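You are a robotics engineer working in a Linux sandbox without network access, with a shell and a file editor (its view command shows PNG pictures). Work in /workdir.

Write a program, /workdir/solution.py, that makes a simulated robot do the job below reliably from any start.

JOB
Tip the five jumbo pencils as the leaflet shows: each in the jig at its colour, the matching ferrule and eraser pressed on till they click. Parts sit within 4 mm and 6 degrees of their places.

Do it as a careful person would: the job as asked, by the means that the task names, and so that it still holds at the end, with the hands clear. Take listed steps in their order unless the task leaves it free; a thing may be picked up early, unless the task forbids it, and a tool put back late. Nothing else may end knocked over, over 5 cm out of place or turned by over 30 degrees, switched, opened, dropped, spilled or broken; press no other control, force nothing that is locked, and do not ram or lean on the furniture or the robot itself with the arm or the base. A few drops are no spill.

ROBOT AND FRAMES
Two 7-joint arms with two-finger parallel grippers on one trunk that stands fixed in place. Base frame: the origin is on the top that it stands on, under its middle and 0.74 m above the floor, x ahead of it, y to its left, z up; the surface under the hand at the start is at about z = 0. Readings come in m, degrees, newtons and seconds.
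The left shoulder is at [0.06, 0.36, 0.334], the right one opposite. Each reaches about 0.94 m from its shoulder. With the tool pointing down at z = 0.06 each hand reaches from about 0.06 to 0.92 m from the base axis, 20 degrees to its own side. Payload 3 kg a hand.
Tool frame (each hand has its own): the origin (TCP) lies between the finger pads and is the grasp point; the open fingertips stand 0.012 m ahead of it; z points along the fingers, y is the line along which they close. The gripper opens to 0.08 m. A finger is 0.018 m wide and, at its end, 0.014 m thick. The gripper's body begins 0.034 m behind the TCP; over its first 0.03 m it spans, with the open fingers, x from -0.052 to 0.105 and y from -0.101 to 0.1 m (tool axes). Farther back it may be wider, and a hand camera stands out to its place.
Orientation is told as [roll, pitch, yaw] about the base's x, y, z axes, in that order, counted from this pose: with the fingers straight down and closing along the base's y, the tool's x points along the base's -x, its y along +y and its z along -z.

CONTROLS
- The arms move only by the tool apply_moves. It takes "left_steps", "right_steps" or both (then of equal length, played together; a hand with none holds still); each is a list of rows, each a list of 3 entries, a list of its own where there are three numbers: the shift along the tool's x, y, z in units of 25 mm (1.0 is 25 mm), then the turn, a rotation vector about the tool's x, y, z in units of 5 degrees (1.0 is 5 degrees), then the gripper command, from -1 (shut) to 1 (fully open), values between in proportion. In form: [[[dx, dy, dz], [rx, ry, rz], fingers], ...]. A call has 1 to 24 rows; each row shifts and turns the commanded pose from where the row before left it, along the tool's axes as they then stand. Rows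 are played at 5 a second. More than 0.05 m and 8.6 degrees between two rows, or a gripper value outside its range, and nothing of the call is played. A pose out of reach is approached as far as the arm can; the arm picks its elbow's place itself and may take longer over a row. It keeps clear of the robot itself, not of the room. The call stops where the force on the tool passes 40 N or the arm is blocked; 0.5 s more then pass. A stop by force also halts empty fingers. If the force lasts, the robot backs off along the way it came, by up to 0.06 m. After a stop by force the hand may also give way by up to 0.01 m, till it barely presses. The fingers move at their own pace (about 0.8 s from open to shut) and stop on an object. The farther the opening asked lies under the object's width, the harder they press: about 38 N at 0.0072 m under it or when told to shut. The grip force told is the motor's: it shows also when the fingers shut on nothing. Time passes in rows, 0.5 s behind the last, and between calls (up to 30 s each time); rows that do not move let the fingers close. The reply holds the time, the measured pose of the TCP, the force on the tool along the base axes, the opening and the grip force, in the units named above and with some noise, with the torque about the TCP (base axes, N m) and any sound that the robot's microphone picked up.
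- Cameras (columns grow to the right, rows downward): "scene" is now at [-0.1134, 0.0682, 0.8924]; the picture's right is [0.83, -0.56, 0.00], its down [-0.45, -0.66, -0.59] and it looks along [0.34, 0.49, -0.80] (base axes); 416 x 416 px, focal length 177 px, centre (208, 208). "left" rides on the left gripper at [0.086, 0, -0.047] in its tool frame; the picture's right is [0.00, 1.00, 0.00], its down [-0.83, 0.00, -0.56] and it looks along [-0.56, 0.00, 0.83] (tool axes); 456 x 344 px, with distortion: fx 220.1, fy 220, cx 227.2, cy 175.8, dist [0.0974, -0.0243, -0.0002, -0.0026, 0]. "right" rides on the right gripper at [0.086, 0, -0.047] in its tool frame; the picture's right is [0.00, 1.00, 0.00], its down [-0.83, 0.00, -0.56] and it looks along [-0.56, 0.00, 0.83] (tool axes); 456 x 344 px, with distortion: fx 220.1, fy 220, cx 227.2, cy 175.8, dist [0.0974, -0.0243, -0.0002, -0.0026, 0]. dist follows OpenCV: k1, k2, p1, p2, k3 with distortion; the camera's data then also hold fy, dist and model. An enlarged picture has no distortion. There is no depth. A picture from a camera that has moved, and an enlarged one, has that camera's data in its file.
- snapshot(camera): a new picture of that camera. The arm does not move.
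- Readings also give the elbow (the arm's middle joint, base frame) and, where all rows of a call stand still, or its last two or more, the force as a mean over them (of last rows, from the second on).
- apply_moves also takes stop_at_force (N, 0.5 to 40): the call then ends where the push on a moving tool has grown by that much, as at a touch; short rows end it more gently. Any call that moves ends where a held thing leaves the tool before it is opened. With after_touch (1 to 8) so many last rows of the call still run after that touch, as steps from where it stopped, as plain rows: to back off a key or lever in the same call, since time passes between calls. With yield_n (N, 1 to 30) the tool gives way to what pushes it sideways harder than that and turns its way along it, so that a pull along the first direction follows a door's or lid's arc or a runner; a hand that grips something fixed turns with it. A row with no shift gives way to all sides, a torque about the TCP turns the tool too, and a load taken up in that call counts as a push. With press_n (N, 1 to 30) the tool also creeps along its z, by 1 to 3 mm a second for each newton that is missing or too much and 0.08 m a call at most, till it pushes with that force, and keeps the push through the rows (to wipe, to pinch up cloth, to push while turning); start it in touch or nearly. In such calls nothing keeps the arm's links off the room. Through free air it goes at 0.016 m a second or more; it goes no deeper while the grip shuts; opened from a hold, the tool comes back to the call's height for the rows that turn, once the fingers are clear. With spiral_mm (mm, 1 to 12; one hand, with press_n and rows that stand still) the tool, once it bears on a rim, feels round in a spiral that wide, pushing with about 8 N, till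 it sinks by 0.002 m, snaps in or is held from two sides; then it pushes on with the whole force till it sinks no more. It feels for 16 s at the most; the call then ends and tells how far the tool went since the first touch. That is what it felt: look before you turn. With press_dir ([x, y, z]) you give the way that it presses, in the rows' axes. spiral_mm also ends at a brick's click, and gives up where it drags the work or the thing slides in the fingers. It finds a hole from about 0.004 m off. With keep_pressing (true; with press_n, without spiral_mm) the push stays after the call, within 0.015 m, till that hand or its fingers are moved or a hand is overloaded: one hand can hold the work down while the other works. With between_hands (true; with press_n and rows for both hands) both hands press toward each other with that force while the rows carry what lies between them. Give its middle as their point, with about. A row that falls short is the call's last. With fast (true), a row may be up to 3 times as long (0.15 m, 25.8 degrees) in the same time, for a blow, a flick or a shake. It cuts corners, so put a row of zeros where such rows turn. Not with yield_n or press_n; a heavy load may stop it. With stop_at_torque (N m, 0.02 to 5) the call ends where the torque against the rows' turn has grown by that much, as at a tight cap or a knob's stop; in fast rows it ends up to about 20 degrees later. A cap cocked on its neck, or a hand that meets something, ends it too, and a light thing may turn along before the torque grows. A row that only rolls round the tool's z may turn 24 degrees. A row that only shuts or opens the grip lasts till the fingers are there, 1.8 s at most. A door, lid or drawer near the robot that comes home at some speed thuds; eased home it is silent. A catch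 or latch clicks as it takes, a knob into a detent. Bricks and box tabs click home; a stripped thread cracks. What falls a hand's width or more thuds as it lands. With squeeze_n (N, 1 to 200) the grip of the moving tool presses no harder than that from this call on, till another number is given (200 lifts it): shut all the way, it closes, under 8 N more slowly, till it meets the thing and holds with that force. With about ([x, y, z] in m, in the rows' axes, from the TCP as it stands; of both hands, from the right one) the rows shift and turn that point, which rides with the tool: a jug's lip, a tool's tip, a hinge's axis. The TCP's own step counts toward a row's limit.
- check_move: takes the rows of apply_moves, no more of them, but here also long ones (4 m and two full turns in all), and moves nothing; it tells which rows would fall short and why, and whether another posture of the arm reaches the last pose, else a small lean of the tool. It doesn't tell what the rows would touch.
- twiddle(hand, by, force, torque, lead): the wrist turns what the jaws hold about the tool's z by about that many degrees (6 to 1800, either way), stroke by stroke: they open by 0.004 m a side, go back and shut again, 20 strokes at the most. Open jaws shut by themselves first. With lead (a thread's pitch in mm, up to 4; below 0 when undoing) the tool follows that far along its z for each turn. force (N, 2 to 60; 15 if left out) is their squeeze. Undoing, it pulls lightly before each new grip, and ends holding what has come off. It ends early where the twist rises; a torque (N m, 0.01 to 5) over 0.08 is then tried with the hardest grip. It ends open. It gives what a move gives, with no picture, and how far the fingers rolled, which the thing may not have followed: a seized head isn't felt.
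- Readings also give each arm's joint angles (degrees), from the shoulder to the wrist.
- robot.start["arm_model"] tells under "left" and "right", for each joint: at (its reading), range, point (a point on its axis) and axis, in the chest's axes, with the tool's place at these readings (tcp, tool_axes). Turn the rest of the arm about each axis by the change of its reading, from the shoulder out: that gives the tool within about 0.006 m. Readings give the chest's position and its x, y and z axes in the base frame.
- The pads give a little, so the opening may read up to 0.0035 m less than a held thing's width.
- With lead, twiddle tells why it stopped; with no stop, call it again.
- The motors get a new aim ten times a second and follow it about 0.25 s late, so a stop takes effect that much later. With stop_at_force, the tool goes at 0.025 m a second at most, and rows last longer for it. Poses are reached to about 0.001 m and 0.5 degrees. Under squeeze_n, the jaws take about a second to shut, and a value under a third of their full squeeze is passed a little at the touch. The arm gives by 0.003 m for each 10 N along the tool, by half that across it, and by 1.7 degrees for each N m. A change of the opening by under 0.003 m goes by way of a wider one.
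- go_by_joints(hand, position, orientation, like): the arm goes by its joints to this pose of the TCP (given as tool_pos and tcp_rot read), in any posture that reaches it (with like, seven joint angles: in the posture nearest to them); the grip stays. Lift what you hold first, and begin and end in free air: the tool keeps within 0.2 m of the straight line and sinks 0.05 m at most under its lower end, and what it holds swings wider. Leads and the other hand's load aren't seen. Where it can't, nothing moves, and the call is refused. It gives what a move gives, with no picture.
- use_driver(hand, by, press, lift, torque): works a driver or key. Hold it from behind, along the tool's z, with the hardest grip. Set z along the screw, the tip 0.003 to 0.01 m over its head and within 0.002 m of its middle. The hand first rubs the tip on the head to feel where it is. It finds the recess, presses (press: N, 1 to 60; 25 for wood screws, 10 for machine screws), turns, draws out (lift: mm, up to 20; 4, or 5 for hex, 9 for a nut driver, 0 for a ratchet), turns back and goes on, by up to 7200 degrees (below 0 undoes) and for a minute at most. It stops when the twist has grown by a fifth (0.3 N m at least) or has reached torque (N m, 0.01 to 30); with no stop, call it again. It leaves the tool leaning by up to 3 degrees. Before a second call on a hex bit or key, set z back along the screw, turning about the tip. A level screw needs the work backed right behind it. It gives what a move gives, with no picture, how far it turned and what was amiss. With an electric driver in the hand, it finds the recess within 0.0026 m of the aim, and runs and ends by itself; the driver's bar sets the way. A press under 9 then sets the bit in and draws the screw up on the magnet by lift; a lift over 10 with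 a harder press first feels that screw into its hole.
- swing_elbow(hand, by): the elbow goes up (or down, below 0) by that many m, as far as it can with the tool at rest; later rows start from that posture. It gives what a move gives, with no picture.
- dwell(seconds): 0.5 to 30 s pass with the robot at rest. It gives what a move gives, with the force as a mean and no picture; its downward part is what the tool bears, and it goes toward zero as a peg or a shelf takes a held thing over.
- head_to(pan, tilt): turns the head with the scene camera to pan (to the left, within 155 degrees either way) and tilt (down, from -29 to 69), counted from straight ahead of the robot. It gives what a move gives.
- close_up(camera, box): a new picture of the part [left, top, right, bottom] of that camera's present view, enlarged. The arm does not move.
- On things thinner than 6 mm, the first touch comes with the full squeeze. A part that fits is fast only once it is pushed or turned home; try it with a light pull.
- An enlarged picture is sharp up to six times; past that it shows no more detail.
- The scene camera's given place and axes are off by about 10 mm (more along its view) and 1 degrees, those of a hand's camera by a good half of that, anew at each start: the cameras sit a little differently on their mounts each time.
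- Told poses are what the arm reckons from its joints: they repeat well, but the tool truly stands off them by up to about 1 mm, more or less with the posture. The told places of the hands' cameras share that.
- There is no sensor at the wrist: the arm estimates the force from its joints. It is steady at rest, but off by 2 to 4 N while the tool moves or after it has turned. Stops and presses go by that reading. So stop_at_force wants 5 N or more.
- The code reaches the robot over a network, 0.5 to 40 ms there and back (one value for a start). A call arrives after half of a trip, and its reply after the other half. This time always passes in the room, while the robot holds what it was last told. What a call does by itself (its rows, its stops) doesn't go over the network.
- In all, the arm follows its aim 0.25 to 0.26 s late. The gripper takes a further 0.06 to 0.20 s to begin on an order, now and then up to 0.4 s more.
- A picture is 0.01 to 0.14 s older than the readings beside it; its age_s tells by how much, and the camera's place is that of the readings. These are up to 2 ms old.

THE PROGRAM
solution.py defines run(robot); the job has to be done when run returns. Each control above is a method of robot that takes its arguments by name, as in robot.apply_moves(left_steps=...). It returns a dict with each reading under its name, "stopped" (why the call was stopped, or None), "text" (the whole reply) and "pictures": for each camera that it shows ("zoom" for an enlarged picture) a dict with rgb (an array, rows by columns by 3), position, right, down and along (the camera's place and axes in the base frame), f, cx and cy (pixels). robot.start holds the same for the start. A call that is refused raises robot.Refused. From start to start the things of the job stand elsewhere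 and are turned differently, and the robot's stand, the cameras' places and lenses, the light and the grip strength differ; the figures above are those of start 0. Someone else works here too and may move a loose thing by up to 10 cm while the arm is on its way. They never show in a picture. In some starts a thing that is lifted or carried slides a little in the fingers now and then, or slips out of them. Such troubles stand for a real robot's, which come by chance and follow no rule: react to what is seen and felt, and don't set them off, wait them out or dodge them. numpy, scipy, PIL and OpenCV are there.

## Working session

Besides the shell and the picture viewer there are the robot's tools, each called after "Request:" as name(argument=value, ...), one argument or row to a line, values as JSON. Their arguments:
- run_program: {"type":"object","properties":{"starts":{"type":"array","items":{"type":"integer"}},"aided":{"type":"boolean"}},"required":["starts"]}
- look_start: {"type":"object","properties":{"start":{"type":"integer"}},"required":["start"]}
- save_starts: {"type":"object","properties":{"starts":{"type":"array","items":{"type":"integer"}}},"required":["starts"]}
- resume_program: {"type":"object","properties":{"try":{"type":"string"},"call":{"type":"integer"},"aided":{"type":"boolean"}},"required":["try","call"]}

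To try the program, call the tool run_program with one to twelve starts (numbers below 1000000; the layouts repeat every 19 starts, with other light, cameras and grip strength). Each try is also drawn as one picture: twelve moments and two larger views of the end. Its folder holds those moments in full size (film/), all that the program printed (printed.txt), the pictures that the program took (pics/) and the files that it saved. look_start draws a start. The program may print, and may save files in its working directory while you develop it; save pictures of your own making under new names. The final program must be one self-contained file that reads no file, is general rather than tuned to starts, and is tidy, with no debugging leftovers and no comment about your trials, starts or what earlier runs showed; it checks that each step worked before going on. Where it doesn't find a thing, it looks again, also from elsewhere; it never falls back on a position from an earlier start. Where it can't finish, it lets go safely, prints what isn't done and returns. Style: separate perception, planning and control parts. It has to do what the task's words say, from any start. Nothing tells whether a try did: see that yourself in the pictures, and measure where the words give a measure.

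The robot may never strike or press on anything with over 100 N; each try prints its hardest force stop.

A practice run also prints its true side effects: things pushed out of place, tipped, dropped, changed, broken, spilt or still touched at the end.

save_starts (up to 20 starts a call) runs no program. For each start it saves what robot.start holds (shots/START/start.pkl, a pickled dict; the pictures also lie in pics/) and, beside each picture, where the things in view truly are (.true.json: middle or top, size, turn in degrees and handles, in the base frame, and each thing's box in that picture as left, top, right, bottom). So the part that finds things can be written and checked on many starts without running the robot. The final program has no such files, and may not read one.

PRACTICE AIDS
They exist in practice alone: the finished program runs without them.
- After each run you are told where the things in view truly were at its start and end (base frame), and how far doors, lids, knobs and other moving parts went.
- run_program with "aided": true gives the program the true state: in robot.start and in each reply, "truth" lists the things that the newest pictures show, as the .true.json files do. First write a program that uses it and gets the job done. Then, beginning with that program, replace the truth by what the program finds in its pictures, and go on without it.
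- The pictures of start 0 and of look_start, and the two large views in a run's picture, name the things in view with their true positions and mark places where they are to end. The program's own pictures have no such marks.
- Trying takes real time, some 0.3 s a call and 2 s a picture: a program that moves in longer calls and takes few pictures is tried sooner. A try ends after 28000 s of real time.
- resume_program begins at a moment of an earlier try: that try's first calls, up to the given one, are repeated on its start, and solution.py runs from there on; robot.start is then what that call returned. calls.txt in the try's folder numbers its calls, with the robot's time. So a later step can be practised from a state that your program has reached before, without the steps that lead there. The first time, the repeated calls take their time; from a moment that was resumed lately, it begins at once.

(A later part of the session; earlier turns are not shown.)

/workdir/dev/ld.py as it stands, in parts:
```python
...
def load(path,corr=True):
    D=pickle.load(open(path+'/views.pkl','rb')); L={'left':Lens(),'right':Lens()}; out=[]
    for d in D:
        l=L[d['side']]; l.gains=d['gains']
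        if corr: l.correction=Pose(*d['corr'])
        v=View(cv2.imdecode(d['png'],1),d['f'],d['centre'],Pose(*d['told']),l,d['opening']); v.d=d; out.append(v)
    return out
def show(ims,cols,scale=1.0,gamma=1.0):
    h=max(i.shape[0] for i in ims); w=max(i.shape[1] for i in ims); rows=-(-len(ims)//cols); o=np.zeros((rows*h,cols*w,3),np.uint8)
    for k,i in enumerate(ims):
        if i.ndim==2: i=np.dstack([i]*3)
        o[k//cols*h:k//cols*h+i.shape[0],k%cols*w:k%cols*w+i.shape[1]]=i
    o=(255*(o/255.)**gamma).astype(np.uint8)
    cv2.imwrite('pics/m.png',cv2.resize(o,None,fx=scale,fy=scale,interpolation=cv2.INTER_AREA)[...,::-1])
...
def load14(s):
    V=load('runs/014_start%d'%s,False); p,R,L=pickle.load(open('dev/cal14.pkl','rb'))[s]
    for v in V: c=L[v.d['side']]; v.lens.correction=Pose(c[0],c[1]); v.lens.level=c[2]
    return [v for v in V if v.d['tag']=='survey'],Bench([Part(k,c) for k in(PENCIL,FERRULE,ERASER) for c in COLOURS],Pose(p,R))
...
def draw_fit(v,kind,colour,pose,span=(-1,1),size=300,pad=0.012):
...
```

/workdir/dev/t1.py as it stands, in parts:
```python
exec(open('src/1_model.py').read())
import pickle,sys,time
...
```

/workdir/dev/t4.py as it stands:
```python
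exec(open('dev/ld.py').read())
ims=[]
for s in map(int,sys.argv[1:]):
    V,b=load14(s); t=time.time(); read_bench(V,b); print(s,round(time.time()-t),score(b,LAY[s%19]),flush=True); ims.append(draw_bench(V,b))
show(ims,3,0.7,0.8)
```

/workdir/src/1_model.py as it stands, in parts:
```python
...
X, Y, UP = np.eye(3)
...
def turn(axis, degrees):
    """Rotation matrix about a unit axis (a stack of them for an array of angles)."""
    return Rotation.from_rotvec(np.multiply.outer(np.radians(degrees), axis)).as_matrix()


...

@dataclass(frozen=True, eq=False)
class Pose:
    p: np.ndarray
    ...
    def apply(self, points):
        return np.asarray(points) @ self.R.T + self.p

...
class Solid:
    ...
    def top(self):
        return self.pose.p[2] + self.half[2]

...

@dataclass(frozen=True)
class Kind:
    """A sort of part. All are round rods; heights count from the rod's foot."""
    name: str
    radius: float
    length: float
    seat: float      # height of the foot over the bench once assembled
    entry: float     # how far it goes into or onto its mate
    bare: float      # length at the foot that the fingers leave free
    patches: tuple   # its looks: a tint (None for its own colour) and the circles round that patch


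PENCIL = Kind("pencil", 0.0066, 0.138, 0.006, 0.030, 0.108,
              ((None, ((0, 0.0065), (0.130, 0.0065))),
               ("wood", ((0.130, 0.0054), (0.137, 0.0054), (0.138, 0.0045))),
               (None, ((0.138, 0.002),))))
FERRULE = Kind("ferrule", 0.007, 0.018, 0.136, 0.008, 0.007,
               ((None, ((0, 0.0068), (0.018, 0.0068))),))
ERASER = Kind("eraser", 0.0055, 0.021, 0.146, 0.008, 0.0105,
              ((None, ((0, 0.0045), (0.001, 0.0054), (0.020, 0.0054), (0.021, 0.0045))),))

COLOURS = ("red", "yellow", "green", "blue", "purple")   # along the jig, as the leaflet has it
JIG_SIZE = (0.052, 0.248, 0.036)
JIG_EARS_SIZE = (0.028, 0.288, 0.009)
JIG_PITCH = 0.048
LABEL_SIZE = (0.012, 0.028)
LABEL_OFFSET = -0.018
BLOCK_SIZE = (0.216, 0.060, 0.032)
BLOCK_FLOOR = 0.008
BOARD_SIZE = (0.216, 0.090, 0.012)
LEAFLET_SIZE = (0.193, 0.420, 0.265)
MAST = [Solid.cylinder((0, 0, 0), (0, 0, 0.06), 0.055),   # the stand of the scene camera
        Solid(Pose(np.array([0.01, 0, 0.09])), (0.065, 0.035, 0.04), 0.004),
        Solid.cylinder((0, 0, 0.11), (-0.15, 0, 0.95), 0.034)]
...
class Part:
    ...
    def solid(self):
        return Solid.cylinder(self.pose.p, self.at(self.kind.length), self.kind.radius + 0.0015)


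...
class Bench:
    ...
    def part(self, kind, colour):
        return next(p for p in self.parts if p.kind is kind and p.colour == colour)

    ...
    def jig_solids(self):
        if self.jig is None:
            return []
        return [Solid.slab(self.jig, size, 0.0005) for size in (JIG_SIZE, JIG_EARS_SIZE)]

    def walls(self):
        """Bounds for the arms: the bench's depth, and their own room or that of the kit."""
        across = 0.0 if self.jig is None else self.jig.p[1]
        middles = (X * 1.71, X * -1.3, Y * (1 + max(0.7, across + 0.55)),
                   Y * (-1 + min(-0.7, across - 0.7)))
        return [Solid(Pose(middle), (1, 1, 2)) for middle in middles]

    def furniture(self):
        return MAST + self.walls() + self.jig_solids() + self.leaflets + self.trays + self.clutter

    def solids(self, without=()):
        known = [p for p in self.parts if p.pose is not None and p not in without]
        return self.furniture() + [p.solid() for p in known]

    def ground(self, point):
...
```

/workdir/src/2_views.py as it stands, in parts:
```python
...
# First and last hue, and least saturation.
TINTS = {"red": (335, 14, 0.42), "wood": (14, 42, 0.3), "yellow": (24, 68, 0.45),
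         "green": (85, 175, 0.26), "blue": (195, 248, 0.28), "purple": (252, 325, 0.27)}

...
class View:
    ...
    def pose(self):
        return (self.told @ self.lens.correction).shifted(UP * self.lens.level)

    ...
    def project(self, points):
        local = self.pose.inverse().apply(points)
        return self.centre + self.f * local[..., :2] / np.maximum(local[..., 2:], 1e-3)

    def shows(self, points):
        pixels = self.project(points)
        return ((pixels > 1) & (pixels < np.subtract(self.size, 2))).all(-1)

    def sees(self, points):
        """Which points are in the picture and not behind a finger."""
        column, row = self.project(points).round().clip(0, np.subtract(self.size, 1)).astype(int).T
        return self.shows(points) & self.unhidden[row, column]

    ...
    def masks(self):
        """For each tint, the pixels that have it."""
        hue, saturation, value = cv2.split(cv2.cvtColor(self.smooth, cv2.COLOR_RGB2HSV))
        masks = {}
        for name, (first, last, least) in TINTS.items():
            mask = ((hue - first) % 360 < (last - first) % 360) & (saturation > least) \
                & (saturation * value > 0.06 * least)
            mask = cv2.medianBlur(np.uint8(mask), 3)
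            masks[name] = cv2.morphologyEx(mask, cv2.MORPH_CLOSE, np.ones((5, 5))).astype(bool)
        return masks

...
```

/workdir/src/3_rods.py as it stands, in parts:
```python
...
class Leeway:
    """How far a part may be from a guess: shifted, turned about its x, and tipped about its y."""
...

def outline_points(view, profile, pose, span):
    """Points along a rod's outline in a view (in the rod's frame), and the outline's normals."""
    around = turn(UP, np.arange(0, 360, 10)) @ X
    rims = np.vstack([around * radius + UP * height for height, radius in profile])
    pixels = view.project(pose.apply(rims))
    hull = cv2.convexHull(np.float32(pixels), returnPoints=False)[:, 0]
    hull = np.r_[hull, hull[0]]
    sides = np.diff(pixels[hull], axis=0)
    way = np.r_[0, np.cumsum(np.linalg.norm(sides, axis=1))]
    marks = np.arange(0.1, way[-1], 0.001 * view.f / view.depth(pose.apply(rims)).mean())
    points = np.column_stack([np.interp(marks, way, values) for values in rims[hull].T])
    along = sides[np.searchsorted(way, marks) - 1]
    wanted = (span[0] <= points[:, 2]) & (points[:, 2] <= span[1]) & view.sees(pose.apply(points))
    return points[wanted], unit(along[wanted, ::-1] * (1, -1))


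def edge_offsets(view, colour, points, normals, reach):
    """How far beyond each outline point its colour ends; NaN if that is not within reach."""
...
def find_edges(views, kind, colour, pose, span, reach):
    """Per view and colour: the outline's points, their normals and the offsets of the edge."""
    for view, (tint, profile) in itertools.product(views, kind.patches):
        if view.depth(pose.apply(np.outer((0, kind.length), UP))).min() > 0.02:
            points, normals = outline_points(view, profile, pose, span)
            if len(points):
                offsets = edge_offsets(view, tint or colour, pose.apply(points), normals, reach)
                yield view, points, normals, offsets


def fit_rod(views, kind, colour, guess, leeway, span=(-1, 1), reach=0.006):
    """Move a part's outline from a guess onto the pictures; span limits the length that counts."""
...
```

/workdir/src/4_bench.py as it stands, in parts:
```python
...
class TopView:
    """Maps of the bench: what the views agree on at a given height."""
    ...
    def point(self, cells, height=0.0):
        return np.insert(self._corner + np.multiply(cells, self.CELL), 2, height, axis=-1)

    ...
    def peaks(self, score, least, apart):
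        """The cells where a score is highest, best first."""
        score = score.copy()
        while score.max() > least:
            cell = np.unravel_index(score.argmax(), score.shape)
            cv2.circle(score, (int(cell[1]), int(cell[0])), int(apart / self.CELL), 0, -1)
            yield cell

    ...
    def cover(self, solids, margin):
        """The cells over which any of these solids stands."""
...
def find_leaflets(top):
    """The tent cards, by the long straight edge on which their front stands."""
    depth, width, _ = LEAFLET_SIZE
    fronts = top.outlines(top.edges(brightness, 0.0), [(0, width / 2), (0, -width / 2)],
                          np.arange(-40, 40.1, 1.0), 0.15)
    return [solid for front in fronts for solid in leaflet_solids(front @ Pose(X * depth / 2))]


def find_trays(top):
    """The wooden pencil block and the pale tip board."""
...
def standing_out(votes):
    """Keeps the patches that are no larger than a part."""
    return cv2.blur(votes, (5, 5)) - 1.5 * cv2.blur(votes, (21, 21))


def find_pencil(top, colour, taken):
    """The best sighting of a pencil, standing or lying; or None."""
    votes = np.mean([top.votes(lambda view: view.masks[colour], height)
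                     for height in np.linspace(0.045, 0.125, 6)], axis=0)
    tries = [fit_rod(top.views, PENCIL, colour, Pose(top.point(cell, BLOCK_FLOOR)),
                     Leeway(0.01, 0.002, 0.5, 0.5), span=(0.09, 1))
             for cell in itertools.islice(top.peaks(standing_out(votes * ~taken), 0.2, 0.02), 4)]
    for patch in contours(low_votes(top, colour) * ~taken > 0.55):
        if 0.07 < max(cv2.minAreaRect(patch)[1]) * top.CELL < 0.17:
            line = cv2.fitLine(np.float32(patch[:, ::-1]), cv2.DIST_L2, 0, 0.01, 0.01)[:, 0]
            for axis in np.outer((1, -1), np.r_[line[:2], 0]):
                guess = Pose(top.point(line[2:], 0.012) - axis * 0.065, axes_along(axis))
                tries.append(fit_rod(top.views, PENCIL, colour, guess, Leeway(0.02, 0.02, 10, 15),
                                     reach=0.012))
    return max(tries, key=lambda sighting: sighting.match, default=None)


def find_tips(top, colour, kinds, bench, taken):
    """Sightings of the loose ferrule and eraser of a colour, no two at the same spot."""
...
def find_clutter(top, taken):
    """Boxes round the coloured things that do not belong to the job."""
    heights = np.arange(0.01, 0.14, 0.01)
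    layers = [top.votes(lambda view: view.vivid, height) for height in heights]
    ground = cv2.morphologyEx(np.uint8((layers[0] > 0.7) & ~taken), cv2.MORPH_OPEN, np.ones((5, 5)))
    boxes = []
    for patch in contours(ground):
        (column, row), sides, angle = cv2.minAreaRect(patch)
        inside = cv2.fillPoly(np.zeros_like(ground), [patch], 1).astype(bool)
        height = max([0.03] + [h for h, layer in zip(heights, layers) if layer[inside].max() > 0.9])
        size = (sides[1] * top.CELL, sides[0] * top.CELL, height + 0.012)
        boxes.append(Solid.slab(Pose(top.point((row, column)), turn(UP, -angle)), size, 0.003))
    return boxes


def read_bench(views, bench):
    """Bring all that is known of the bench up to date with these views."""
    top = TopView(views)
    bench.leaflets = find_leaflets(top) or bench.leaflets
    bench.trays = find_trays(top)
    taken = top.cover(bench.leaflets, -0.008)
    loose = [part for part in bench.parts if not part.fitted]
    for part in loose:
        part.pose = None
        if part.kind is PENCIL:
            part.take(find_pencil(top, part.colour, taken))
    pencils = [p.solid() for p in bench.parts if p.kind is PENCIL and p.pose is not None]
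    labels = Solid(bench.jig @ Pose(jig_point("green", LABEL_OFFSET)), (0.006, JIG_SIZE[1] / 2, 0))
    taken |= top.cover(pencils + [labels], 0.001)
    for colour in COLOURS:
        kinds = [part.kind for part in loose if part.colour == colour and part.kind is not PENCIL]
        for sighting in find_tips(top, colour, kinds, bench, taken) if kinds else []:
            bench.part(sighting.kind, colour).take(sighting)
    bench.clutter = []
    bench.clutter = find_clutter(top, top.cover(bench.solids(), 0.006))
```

View /workdir/pics/m.png

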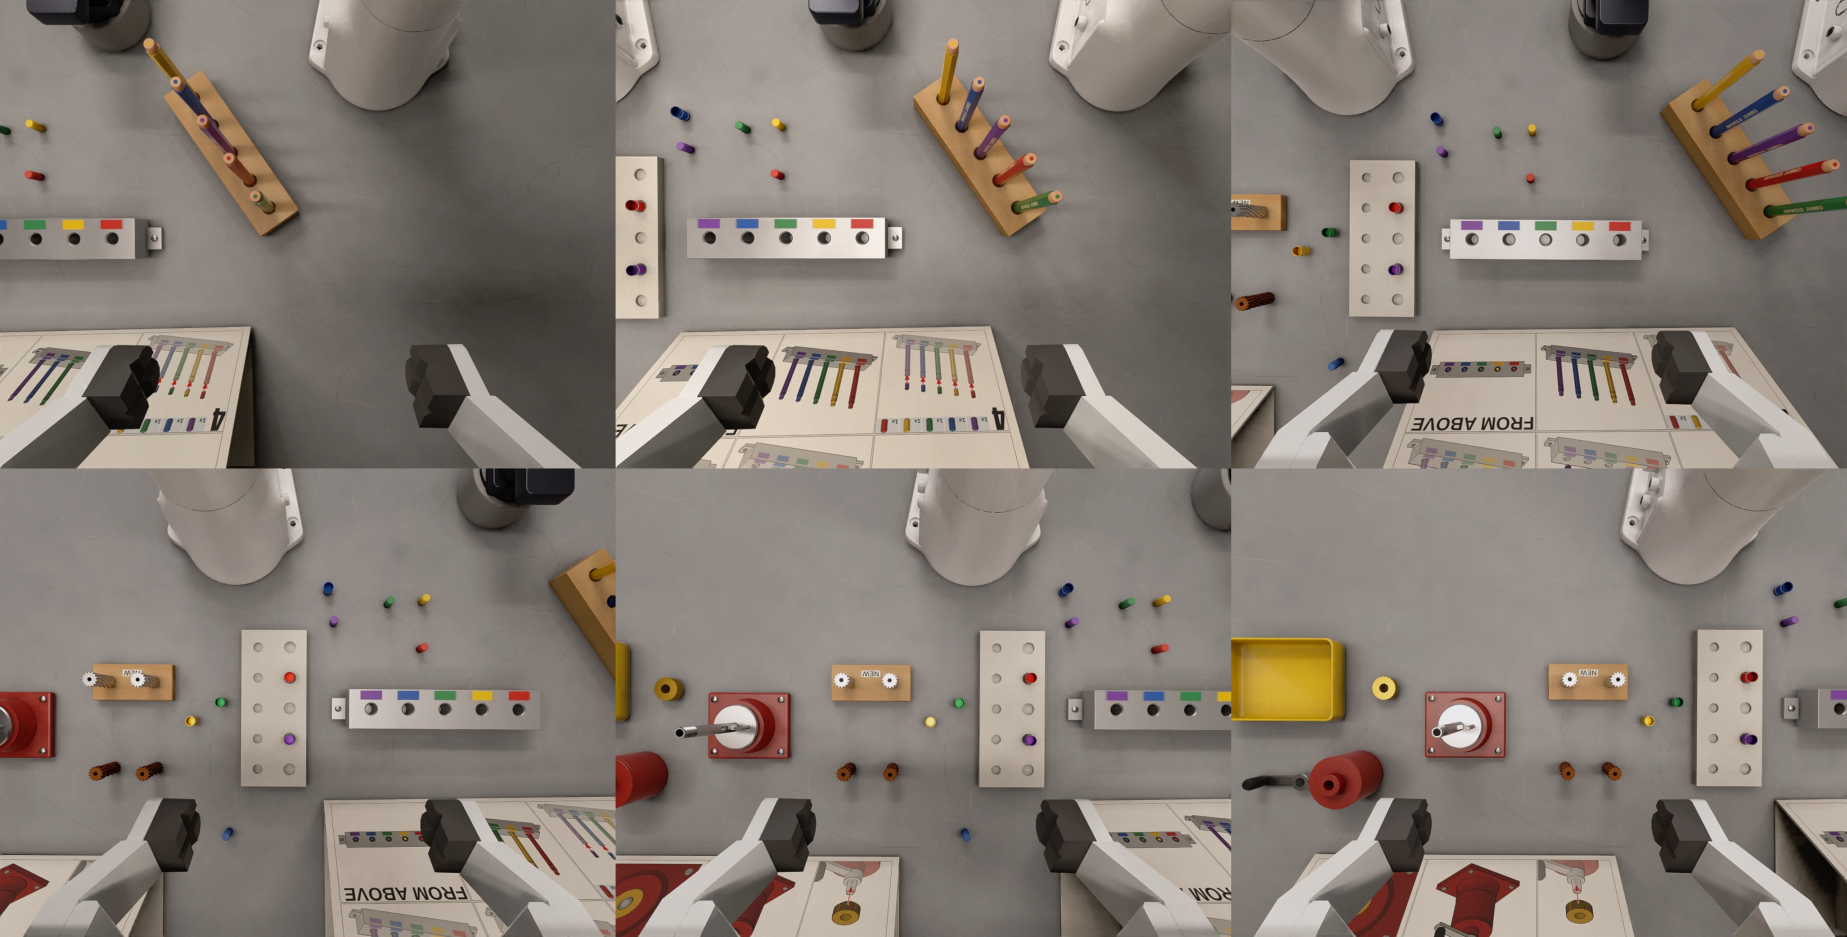

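```bash
cd /workdir && cat > dev/t5.py <<'E'
exec(open('dev/ld.py').read())
ims=[]
for s in map(int,sys.argv[1:]):
    V,b=load14(s); top=TopView(V)
    tr=find_trays(top); blk=tr[0].pose
    row=[]
    for k in range(-2,3):
        foot=blk.apply([k*0.042,0,0]); foot[2]=BLOCK_FLOOR
        r={c:fit_rod(V,PENCIL,c,Pose(foot),Leeway(0.01,0.002,0.5,0.5),span=(0.09,1)) for c in COLOURS}
        c=max(r,key=lambda c:r[c].match)
        row.append('%s %s d%.1f'%(c[0],sorted([int(x.match*100) for x in r.values()])[-2:],1000*np.linalg.norm(r[c].pose.p-foot)))
        if c=='yellow':
            vs=[v for v in V if v.shows(foot+UP*0.13)][:4]
            for v in vs: ims.append(draw_fit(v,PENCIL,c,r[c].pose,(0.09,1),size=220))
            ims+= [np.zeros((220,220,3),np.uint8)]*(4-len(vs))
    print(s,row,flush=True)
show(ims,8,1,0.8)
E
rm -f pics/m.png; python dev/t5.py 19 20 21 22 23 24 27 32 34
```

```text
19 ['y [10, 70] d1.9', 'b [37, 69] d1.7', 'p [37, 63] d2.4', 'r [36, 66] d2.0', 'g [41, 61] d2.9']
20 ['y [17, 45] d3.3', 'b [28, 49] d3.0', 'p [32, 56] d2.4', 'r [33, 53] d2.4', 'g [44, 66] d1.5']
21 ['g [44, 70] d3.1', 'r [30, 59] d2.6', 'p [32, 52] d2.9', 'b [29, 47] d1.8', 'y [21, 58] d2.2']
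22 ['y [20, 59] d2.1', 'b [32, 50] d2.3', 'p [30, 53] d2.3', 'r [30, 52] d2.9', 'g [44, 66] d3.0']
23 ['y [20, 65] d1.7', 'b [29, 56] d1.9', 'p [34, 60] d2.3', 'r [33, 49] d3.1', 'g [25, 54] d1.4']
24 ['y [22, 58] d2.2', 'b [37, 51] d2.0', 'p [40, 55] d2.1', 'r [40, 53] d2.3', 'g [39, 58] d1.9']
27 ['y [21, 51] d2.1', 'b [33, 51] d1.6', 'p [40, 59] d1.9', 'r [35, 55] d1.8', 'g [42, 60] d1.5']
32 ['y [21, 65] d1.8', 'b [32, 59] d1.6', 'p [33, 59] d1.6', 'r [37, 51] d1.6', 'g [40, 52] d1.2']
34 ['y [19, 65] d2.6', 'b [30, 54] d2.8', 'p [31, 53] d2.5', 'r [30, 51] d1.8', 'g [43, 54] d1.1']
```

View /workdir/pics/m.png

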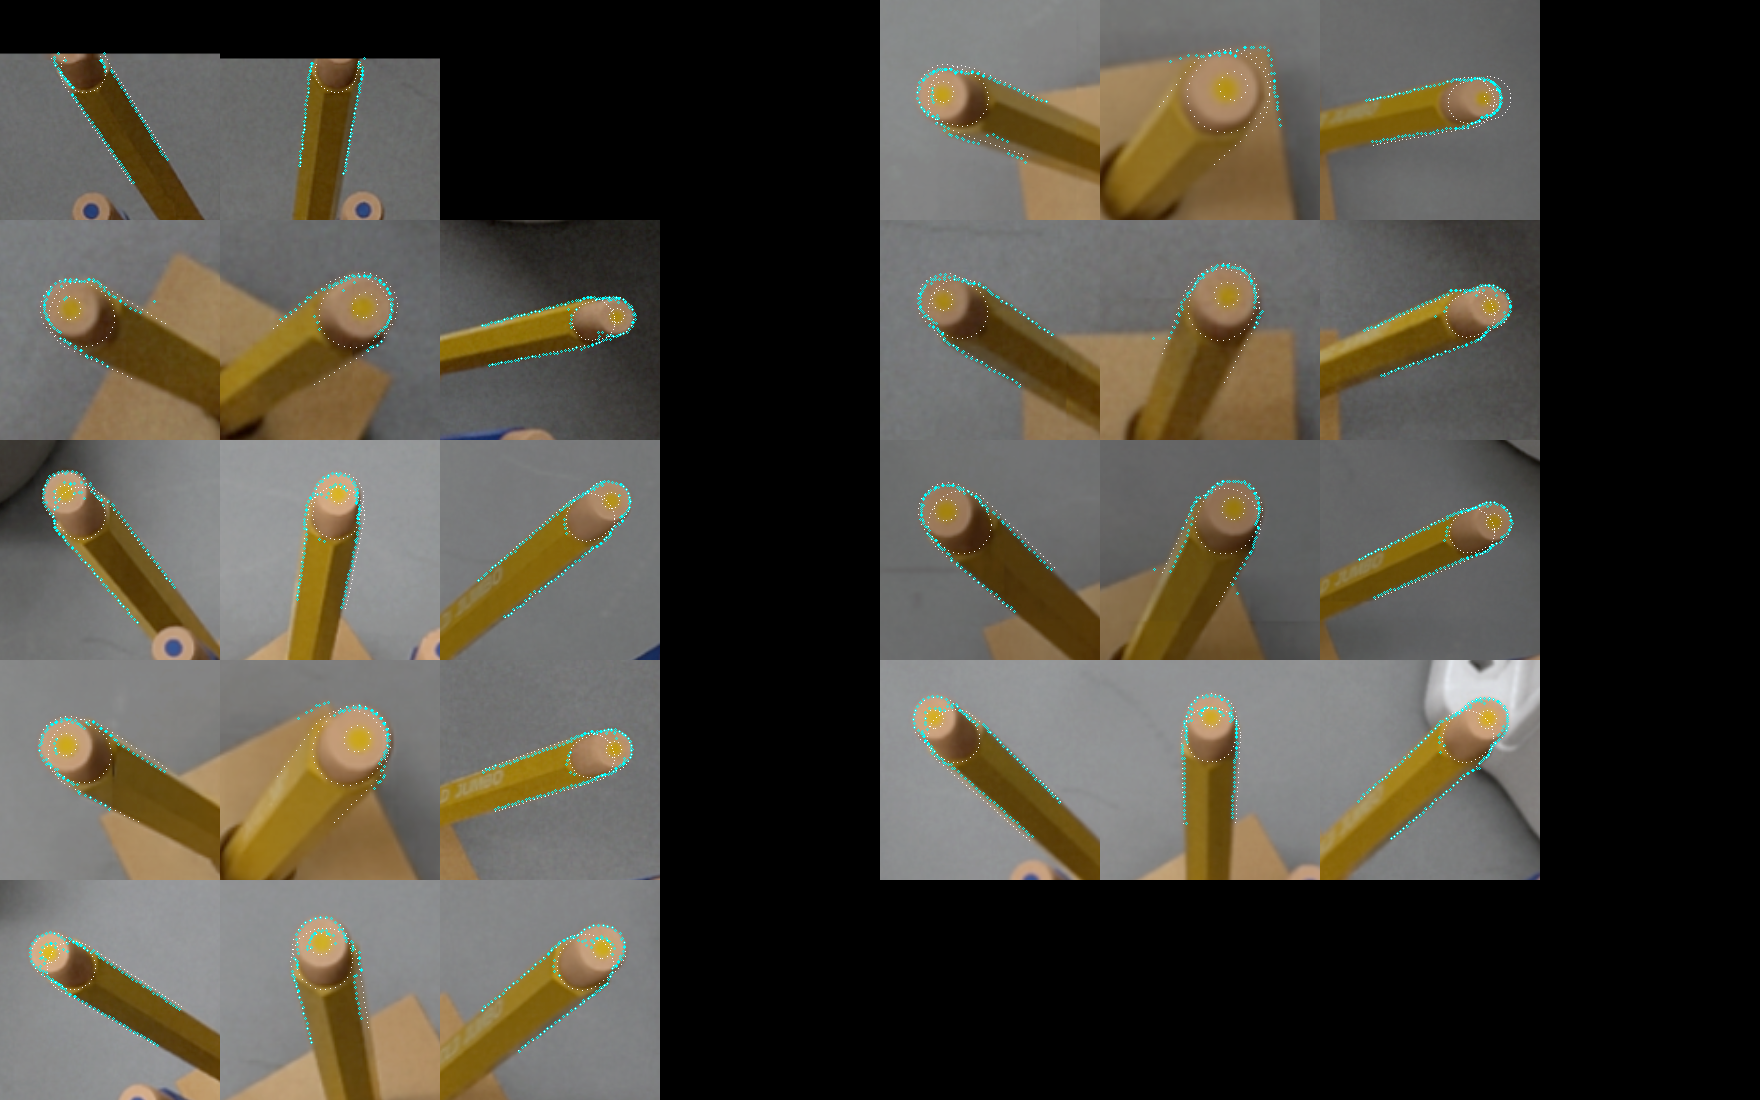

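```bash
cd /workdir && cat > dev/t5.py <<'E'
exec(open('dev/ld.py').read())
def hs(V,pts):
    o=[]
    for v in V:
        ok=v.sees(pts)
        if ok.any():
            hsv=cv2.cvtColor(v.smooth,cv2.COLOR_RGB2HSV); px=v.project(pts[ok]).round().astype(int); o.append(hsv[px[:,1],px[:,0]])
    o=np.vstack(o); return 'h%s s%s'%(np.percentile(o[:,0],[3,50,97]).round().astype(int),(100*np.percentile(o[:,1],[3,50,97])).round().astype(int))
rng=np.random.default_rng(0)
for s in map(int,sys.argv[1:]):
    V,b=load14(s); top=TopView(V)
    b.trays=tr=find_trays(top); blk=tr[0].pose
    r=[]
    for k in (-2,2):
        foot=blk.apply([k*0.042,0,0]); foot[2]=BLOCK_FLOOR
        r.append(fit_rod(V,PENCIL,'yellow',Pose(foot),Leeway(0.01,0.002,0.5,0.5),span=(0.09,1)))
    p=max(r,key=lambda x:x.match).pose
    U=lambda a,b,n=300: rng.uniform(a,b,(n,3))
    vs=[v for v in V if np.linalg.norm((v.pose.p-p.p)[:2])>0.1]
    print(s,'pen',hs(vs,p.apply(U((-.003,-.003,.05),(.003,.003,.1)))),'ten',hs(V,p.apply(U((.003,-.001,.134),(.0035,.001,.138)))),'blk',hs(V,blk.apply(U((-.1,.022,.016),(.1,.028,.016)))),'side',hs(V,blk.apply(U((-.1,-.028,-.012),(.1,.028,-.005)))))
    for t in find_tips(top,'yellow',[FERRULE,ERASER],b,top.cover(find_leaflets(top)+b.jig_solids()+tr[:1],0)):
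        print('    ',t.kind.name,hs(V,t.pose.apply(U((-.003,-.003,.003),(.003,.003,.016)))))
E
python dev/t5.py 19 20 21 22 23 24 27 32 34
```

```text
19 pen h[32 36 42] s[89 95 99] ten h[25 26 28] s[47 67 76] blk h[  9  32 329] s[33 57 88] side h[ 14  33 311] s[46 57 91]
     eraser h[38 43 46] s[83 92 98]
     ferrule h[21 41 52] s[ 70  97 100]
20 pen h[35 40 43] s[65 93 98] ten h[27 28 30] s[44 47 51] blk h[ 19  32 236] s[27 60 86] side h[ 11  33 297] s[43 60 94]
     eraser h[45 47 49] s[80 83 87]
     ferrule h[35 43 49] s[ 61  98 100]
21 pen h[35 38 44] s[86 92 99] ten h[25 27 29] s[44 47 57] blk h[ 17  33 277] s[50 61 88] side h[ 11  33 306] s[37 62 93]
     eraser h[39 45 46] s[83 90 98]
     ferrule h[22 35 40] s[ 49  98 100]
22 pen h[32 38 41] s[82 95 99] ten h[25 26 28] s[45 47 58] blk h[ 19  32 241] s[31 64 88] side h[  9  33 290] s[46 63 94]
     ferrule h[24 36 45] s[ 28  91 100]
     eraser h[40 43 47] s[80 93 96]
23 pen h[ 22  41 227] s[35 93 97] ten h[25 27 27] s[43 48 57] blk h[  8  32 304] s[30 53 90] side h[ 17  32 304] s[40 54 91]
     eraser h[41 44 49] s[76 92 95]
     ferrule h[39 52 63] s[33 72 99]
24 pen h[33 39 42] s[71 92 98] ten h[26 27 28] s[47 49 68] blk h[ 10  33 301] s[35 63 91] side h[ 10  33 296] s[43 63 93]
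     eraser h[37 43 46] s[79 93 98]
     ferrule h[28 39 41] s[ 57  97 100]
27 pen h[37 40 44] s[57 90 98] ten h[27 27 29] s[43 46 53] blk h[  8  32 294] s[37 57 92] side h[ 13  33 324] s[34 57 90]
     eraser h[41 44 48] s[79 92 96]
     ferrule h[30 42 44] s[ 56  97 100]
32 pen h[36 40 43] s[68 94 98] ten h[25 26 27] s[43 48 64] blk h[ 14  32 315] s[33 54 80] side h[ 14  32 310] s[38 57 93]
     eraser h[40 43 47] s[79 93 96]
     ferrule h[30 41 43] s[ 58  97 100]
34 pen h[35 39 43] s[57 91 98] ten h[26 27 27] s[42 46 62] blk h[ 21  32 284] s[35 53 86] side h[ 14  32 255] s[39 54 93]
     eraser h[41 45 47] s[81 89 95]
     ferrule h[38 51 64] s[33 81 99]
```

```bash
cd /workdir && python - <<'E'
import re
p='src/2_views.py'; s=open(p).read()
s=s.replace('''        masks = {}
        for name, (first, last, least) in TINTS.items():
            mask = ((hue - first) % 360 < (last - first) % 360) & (saturation > least) \\
                & (saturation * value > 0.06 * least)
''','''        golden = hue + 50 * saturation > 72
        masks = {"yellow": golden, "wood": ~golden}
        for name, (first, last, least) in TINTS.items():
            mask = ((hue - first) % 360 < (last - first) % 360) & (saturation > least) \\
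                & (saturation * value > 0.06 * least) & masks.get(name, True)
''')
open(p,'w').write(s)
p='src/3_rods.py'; s=open(p).read()
s=s.replace('''def outline_points(view, profile, pose, span):
    """Points along a rod's outline in a view (in the rod's frame), and the outline's normals."""
    around = turn(UP, np.arange(0, 360, 10)) @ X
    rims = np.vstack([around * radius + UP * height for height, radius in profile])
''','''def outline_points(view, patch, pose, span):
    """Points along a patch's outline in a view (in the rod's frame), and the outline's normals."""
    around = turn(UP, np.arange(0, 360, 10)) @ X
    rims = np.vstack([around * radius + UP * height for height, radius in patch.circles])
''')
s=s.replace('''    wanted = (span[0] <= points[:, 2]) & (points[:, 2] <= span[1]) & view.sees(pose.apply(points))
''','''    wanted = (span[0] <= points[:, 2]) & (points[:, 2] <= min(span[1], patch.shown_below)) \\
        & view.sees(pose.apply(points))
''')
s=s.replace('''    for view, (tint, profile) in itertools.product(views, kind.patches):''','''    for view, patch in itertools.product(views, kind.patches):''')
s=s.replace("outline_points(view, profile, pose, span)","outline_points(view, patch, pose, span)")
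s=s.replace('''                offsets = edge_offsets(view, tint or colour, pose.apply(points), normals, reach)
                yield view, points, normals, offsets''','''                yield view, points, normals, edge_offsets(view, patch.tint or colour,
                                                          pose.apply(points), normals, reach)''')
open(p,'w').write(s)
p='src/1_model.py'; s=open(p).read()
a=s.index('@dataclass(frozen=True)\nclass Kind'); b=s.index('COLOURS = (')
s=s[:a]+'''@dataclass(frozen=True)
class Patch:
    """A stretch of a rod that has one tint."""
    circles: tuple             # (height, radius) of the circles that bound it
    tint: str = None           # None stands for the part's own colour
    shown_below: float = 1.0   # above this height, another patch covers its outline


@dataclass(frozen=True)
class Kind:
    """A sort of part. All are round rods; heights count from the rod's foot."""
    name: str
    radius: float
    length: float
    seat: float      # height of the foot over the bench once assembled
    entry: float     # how far it goes into or onto its mate
    bare: float      # length at the foot that the fingers leave free
    patches: tuple


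PENCIL = Kind("pencil", 0.0066, 0.138, 0.006, 0.030, 0.108,
              (Patch(((0, 0.0065), (0.130, 0.0065)), shown_below=0.129),
               Patch(((0.130, 0.0054), (0.137, 0.0054), (0.138, 0.0045)), "wood"),
               Patch(((0.138, 0.002),))))
FERRULE = Kind("ferrule", 0.007, 0.018, 0.136, 0.008, 0.007,
               (Patch(((0, 0.0068), (0.018, 0.0068))),))
ERASER = Kind("eraser", 0.0055, 0.021, 0.146, 0.008, 0.0105,
              (Patch(((0, 0.0045), (0.001, 0.0054), (0.020, 0.0054), (0.021, 0.0045))),))

'''+s[b:]
open(p,'w').write(s)
E
rm -f pics/m.png; (python dev/t4.py 19 20 21 22 > /tmp/a.txt &  python dev/t4.py 23 24 27 32 34 > /tmp/b.txt; wait; cat /tmp/a.txt /tmp/b.txt)
```

```text
19 25 rp 2.2/80 yp 1.5/72 gp 2.3/78 bp 2.1/84 pp 1.4/76 rf 1.5/89 yf 1.4/56 gf 1.7/70 bf 1.7/90 pf 1.8/91L re 1.7/91 ye 2.0/93 ge 1.4/92 be 1.5/97 pe 2.2/92
20 29 rp 1.7/66 yp 2.2/62 gp 2.0/82 blue pencil MISSING pp 2.2/72 rf 1.8/64 yf 1.8/47 gf 0.9/64 bf 1.7/77 pf 1.2/61 re 1.4/90 ye 1.0/84L ge 1.5/89 be 1.3/93 pe 0.9/93
21 27 rp 1.0/73 yp 1.0/76 gp 1.1/85 blue pencil MISSING pp 1.5/67 rf 1.1/81 yf 1.3/43 gf 1.6/60 bf 226.2/68 pf 1.4/64 re 1.8/88 ye 1.5/89 ge 1.7/86 be 1.5/67 pe 1.7/91
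22 27 rp 1.6/67 yp 1.8/69 gp 1.6/82 blue pencil MISSING pp 1.3/68 rf 1.0/78 yf 0.5/44 gf 1.4/63 bf 0.4/73 pf 1.9/65 re 1.0/86 ye 1.6/76 ge 1.3/87 be 1.3/89 pe 1.2/89
23 28 rp 2.4/62 yp 0.9/77 gp 2.1/66 bp 1.6/71 pp 1.5/74 rf 1.8/65 yf 1.4/63 gf 2.1/82 bf 1.2/78 pf 1.1/66 re 0.8/87 ye 0.8/87 ge 1.3/89 be 1.5/97 pe 1.5/90
24 28 rp 1.4/69 yp 1.5/77 gp 1.5/71 bp 1.2/66 pp 1.5/71 rf 0.7/82 yf 1.0/45 gf 0.9/82L bf 0.5/78 pf 0.4/76 re 1.2/93 ye 0.3/90 ge 0.5/89 be 0.5/89 pe 0.7/91
27 27 rp 1.3/70 yp 1.5/75 gp 1.8/73 blue pencil MISSING pp 1.6/75 rf 1.3/80 yf 1.0/55 gf 1.5/65 bf 1.1/83 pf 1.3/64 re 1.9/89 ye 1.6/92 ge 1.0/97 be 1.5/92 pe 1.2/96
32 27 rp 1.4/66 yp 1.3/72 gp 1.0/69 bp 1.0/74 pp 1.0/75 rf 1.5/82 yf 1.8/46 gf 1.4/70L bf 1.5/79 pf 1.2/75 re 1.6/90 ye 1.3/87 ge 1.4/80 be 1.3/89 pe 1.0/89
34 26 rp 0.9/66 yp 1.4/74 gp 1.4/71 bp 1.8/67 pp 0.8/66 rf 1.5/83 yf 1.8/63 gf 1.4/80L bf 1.4/81 pf 1.7/77 re 0.9/89 ye 1.2/87 ge 1.1/92 be 0.9/92 pe 1.1/94
```

```bash
cd /workdir && python - <<'E'
p='src/1_model.py'; s=open(p).read()
s=s.replace('''    circles: tuple             # (height, radius) of the circles that bound it
    tint: str = None           # None stands for the part's own colour
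    shown_below: float = 1.0   # above this height, another patch covers its outline
''','''    circles: tuple                              # (height, radius) of the circles that bound it
    tints: dict = field(default_factory=dict)   # for the colours of part that it does not share
    shown_below: float = 1.0                    # above this, another patch covers its outline
''')
s=s.replace('''COLOURS = ("red", "yellow", "green", "blue", "purple")   # along the jig, as the leaflet has it
''','')
s=s.replace('''PENCIL = Kind(''','''COLOURS = ("red", "yellow", "green", "blue", "purple")   # along the jig, as the leaflet has it
PENCIL = Kind(''')
s=s.replace('''(0.138, 0.0045)), "wood"),''','''(0.138, 0.0045)),
                     dict.fromkeys(COLOURS, "wood")),''')
s=s.replace('''(Patch(((0, 0.0068), (0.018, 0.0068))),))''','''(Patch(((0, 0.0068), (0.018, 0.0068)), {"yellow": "brass"}),))''')
s=s.replace('''@dataclass(frozen=True)
class Kind''','''@dataclass(frozen=True, eq=False)
class Kind''')
s=s.replace('''BLOCK_FLOOR = 0.008
''','''BLOCK_PITCH = 0.042
BLOCK_FLOOR = 0.008
''')
open(p,'w').write(s)
p='src/2_views.py'; s=open(p).read()
s=s.replace('''TINTS = {"red": (335, 14, 0.42), "wood": (14, 42, 0.3), "yellow": (24, 68, 0.45),
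         "green": (85, 175, 0.26), "blue": (195, 248, 0.28), "purple": (252, 325, 0.27)}''','''TINTS = {"red": (335, 14, 0.42), "wood": (14, 42, 0.3), "brass": (24, 68, 0.45),
         "yellow": (24, 68, 0.45), "green": (85, 175, 0.26), "blue": (195, 248, 0.28),
         "purple": (252, 325, 0.27)}''')
open(p,'w').write(s)
p='src/3_rods.py'; s=open(p).read()
s=s.replace('''                yield view, points, normals, edge_offsets(view, patch.tint or colour,
                                                          pose.apply(points), normals, reach)''','''                yield view, points, normals, edge_offsets(view, patch.tints.get(colour, colour),
                                                          pose.apply(points), normals, reach)''')
open(p,'w').write(s)
p='src/4_bench.py'; s=open(p).read()
s=s.replace('''def find_pencil(top, colour, taken):
    """The best sighting of a pencil, standing or lying; or None."""''','''def find_pencil(top, colour, bench, taken):
    """The best sighting of a pencil: in the block, standing elsewhere, or lying; or None."""''')
s=s.replace('''    tries = [fit_rod(top.views, PENCIL, colour, Pose(top.point(cell, BLOCK_FLOOR)),
                     Leeway(0.01, 0.002, 0.5, 0.5), span=(0.09, 1))
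             for cell in itertools.islice(top.peaks(standing_out(votes * ~taken), 0.2, 0.02), 4)]
''','''    peaks = itertools.islice(top.peaks(standing_out(votes * ~taken), 0.12, 0.02), 3)
    tries = [fit_rod(top.views, PENCIL, colour, Pose(np.r_[spot[:2], BLOCK_FLOOR]),
                     Leeway(0.01, 0.003, 0.5, 0.5), span=(0.09, 1))
             for spot in [*map(top.point, peaks), *bench.block_holes()]]
''')
s=s.replace("find_pencil(top, part.colour, taken)","find_pencil(top, part.colour, bench, taken)")
open(p,'w').write(s)
p='src/1_model.py'; s=open(p).read()
s=s.replace('''    def walls(self):''','''    def block_holes(self):
        return [block.pose.apply(X * step * BLOCK_PITCH) for block in self.trays
                if block.top > BOARD_SIZE[2] + 0.005 for step in range(-2, 3)]

    def walls(self):''')
open(p,'w').write(s)
E
python - <<'E'
import pickle,numpy as np
L=pickle.load(open('/workdir/dev/layouts.pkl','rb'))
for k in (4,2):
    for t in L[k]:
        if t['name'] not in('jumbo pencil','eraser plug'): print(k,t['name'],np.round(t['centre'],3),np.round(t.get('size'),3))
E
```

```text
4 ferrule [ 0.263 -0.283  0.017] [0.014 0.014 0.018]
4 ferrule [ 0.323 -0.418  0.009] [0.014 0.014 0.018]
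4 ferrule [ 0.297 -0.378  0.009] [0.014 0.014 0.018]
4 ferrule [ 0.14  -0.231  0.009] [0.014 0.014 0.018]
4 ferrule [ 0.347 -0.283  0.017] [0.014 0.014 0.018]
4 leaflet [ 0.526 -0.023  0.133] [0.42  0.193 0.265]
4 rusty cutter [ 0.39  -0.47   0.021] [0.018 0.018 0.042]
4 rusty cutter [ 0.39  -0.53   0.021] [0.018 0.018 0.042]
4 leaflet [ 0.609 -0.67   0.133] [0.42  0.193 0.265]
4 new cutter [ 0.27  -0.47   0.033] [0.018 0.018 0.042]
4 new cutter [ 0.27  -0.53   0.033] [0.018 0.018 0.042]
4 tip board [ 0.305 -0.305  0.006] [0.09  0.216 0.012]
4 cutter board [ 0.27  -0.5    0.012] [0.11  0.05  0.024]
4 jumbo pencil block [0.197 0.166 0.016] [0.06  0.216 0.032]
2 ferrule [ 0.3   -0.284  0.009] [0.014 0.014 0.018]
2 ferrule [ 0.381 -0.176  0.009] [0.014 0.014 0.018]
2 ferrule [ 0.255 -0.183  0.017] [0.014 0.014 0.018]
2 ferrule [0.395 0.012 0.009] [0.014 0.014 0.018]
2 leaflet [0.541 0.097 0.133] [0.42  0.193 0.265]
2 leaflet [ 0.559 -0.57   0.133] [0.42  0.193 0.265]
2 rusty cutter [ 0.34  -0.43   0.021] [0.018 0.018 0.042]
2 rusty cutter [ 0.34  -0.37   0.021] [0.018 0.018 0.042]
2 new cutter [ 0.22  -0.43   0.033] [0.018 0.018 0.042]
2 tip board [ 0.255 -0.205  0.006] [0.09  0.216 0.012]
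2 jumbo pencil block [0.273 0.223 0.016] [0.06  0.216 0.032]
```

View /workdir/pics/m.png

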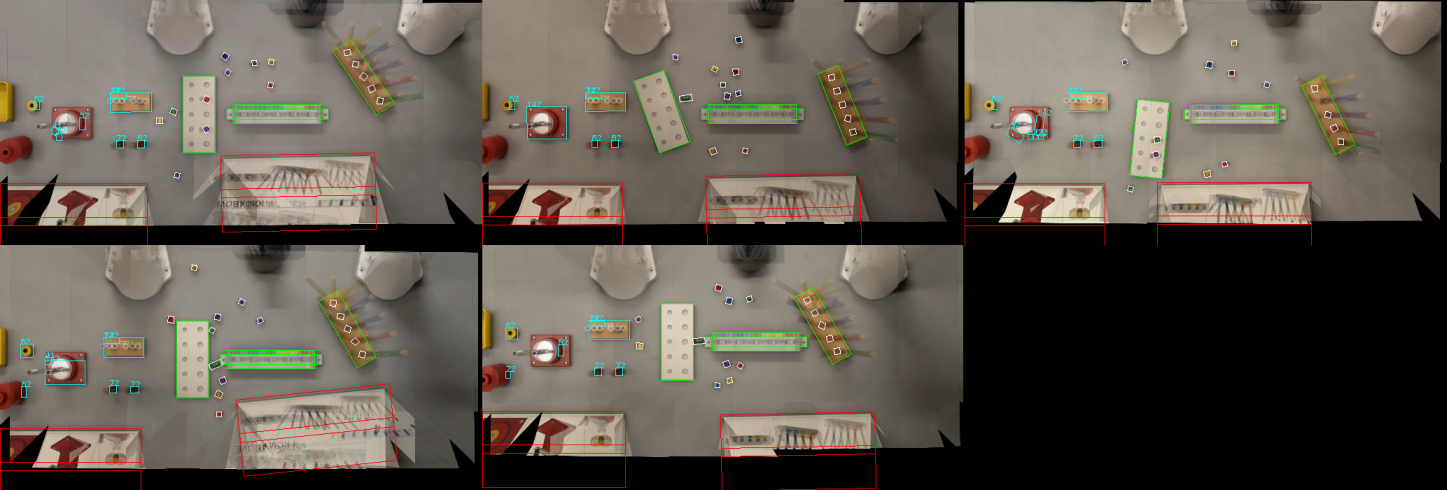

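```bash
cd /workdir && python - <<'E'
p='src/4_bench.py'; s=open(p).read()
s=s.replace('''    ground = cv2.morphologyEx(np.uint8((layers[0] > 0.7) & ~taken), cv2.MORPH_OPEN, np.ones((5, 5)))
''','''    ground = np.uint8((np.maximum(*layers[:2]) > 0.6) & ~taken)
    ground = cv2.morphologyEx(ground, cv2.MORPH_OPEN, np.ones((4, 4)))
    ground = cv2.morphologyEx(ground, cv2.MORPH_CLOSE, np.ones((13, 13)))
''')
s=s.replace('''    bench.clutter = []
    bench.clutter = find_clutter(top, top.cover(bench.solids(), 0.006))
''','''    known = MAST + bench.jig_solids() + bench.leaflets + bench.trays + bench.part_solids()
    bench.clutter = find_clutter(top, top.cover(known, 0.008))
''')
open(p,'w').write(s)
p='src/1_model.py'; s=open(p).read()
s=s.replace('''    def solids(self, without=()):
        known = [p for p in self.parts if p.pose is not None and p not in without]
        return self.furniture() + [p.solid() for p in known]
''','''    def part_solids(self, without=()):
        return [p.solid() for p in self.parts if p.pose is not None and p not in without]

    def solids(self, without=()):
        return self.furniture() + self.part_solids(without)
''')
open(p,'w').write(s)
E
sed -i 's/show(ims,3,0.7,0.8)/show(ims,2,0.9,0.8)/' dev/t4.py
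rm -f pics/m.png; (python dev/t4.py 23 24 27 > /tmp/b.txt &  python dev/t4.py 19 20 21 22 > /tmp/a.txt; wait; cat /tmp/a.txt /tmp/b.txt)
```

```text
19 29 rp 2.2/80 yp 1.5/72 gp 2.3/78 bp 2.0/84 pp 1.4/76 rf 1.5/89 yf 1.5/86 gf 1.7/70 bf 1.7/90 pf 1.8/91L re 1.7/91 ye 2.0/93 ge 1.4/92 be 1.5/97 pe 2.2/92
20 30 rp 1.7/67 yp 2.3/62 gp 2.0/82 bp 1.7/64 pp 2.2/72 rf 1.8/64 yf 1.0/76 gf 0.9/64 bf 1.7/77 pf 1.2/61 re 1.4/90 ye 1.0/84L ge 1.5/89 be 1.3/93 pe 0.9/93
21 26 rp 1.0/73 yp 1.0/76 gp 1.1/85 bp 0.7/63 pp 1.5/67 rf 1.1/81 yf 1.5/81 gf 1.6/60 bf 226.2/68 pf 1.4/64 re 1.8/88 ye 1.5/89 ge 1.7/86 be 1.5/67 pe 1.7/91
22 25 rp 1.6/67 yp 1.8/69 gp 1.6/82 bp 1.8/64 pp 1.3/68 rf 1.0/78 yf 0.4/79 gf 1.4/63 bf 0.4/73 pf 1.9/65 re 1.0/86 ye 1.6/76 ge 1.3/87 be 1.3/89 pe 1.2/89
23 30 rp 2.4/62 yp 0.9/77 gp 2.2/66 bp 1.6/71 pp 1.5/74 rf 1.8/65 yf 1.8/80 gf 2.1/82 bf 1.2/78 pf 1.1/66 re 0.8/87 ye 0.8/87 ge 1.3/89 be 1.5/97 pe 1.5/90
24 29 rp 1.4/69 yp 1.5/77 gp 1.5/71 bp 1.2/66 pp 1.5/71 rf 0.7/82 yf 1.0/85 gf 0.9/82L bf 0.5/78 pf 0.4/76 re 1.2/93 ye 0.3/90 ge 0.5/89 be 0.5/89 pe 0.7/91
27 26 rp 1.3/70 yp 1.6/75 gp 1.9/73 bp 1.4/66 pp 1.6/75 rf 1.3/80 yf 1.1/81 gf 1.5/65 bf 1.1/83 pf 1.3/64 re 1.9/89 ye 1.6/92 ge 1.0/97 be 1.5/92 pe 1.2/96
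```

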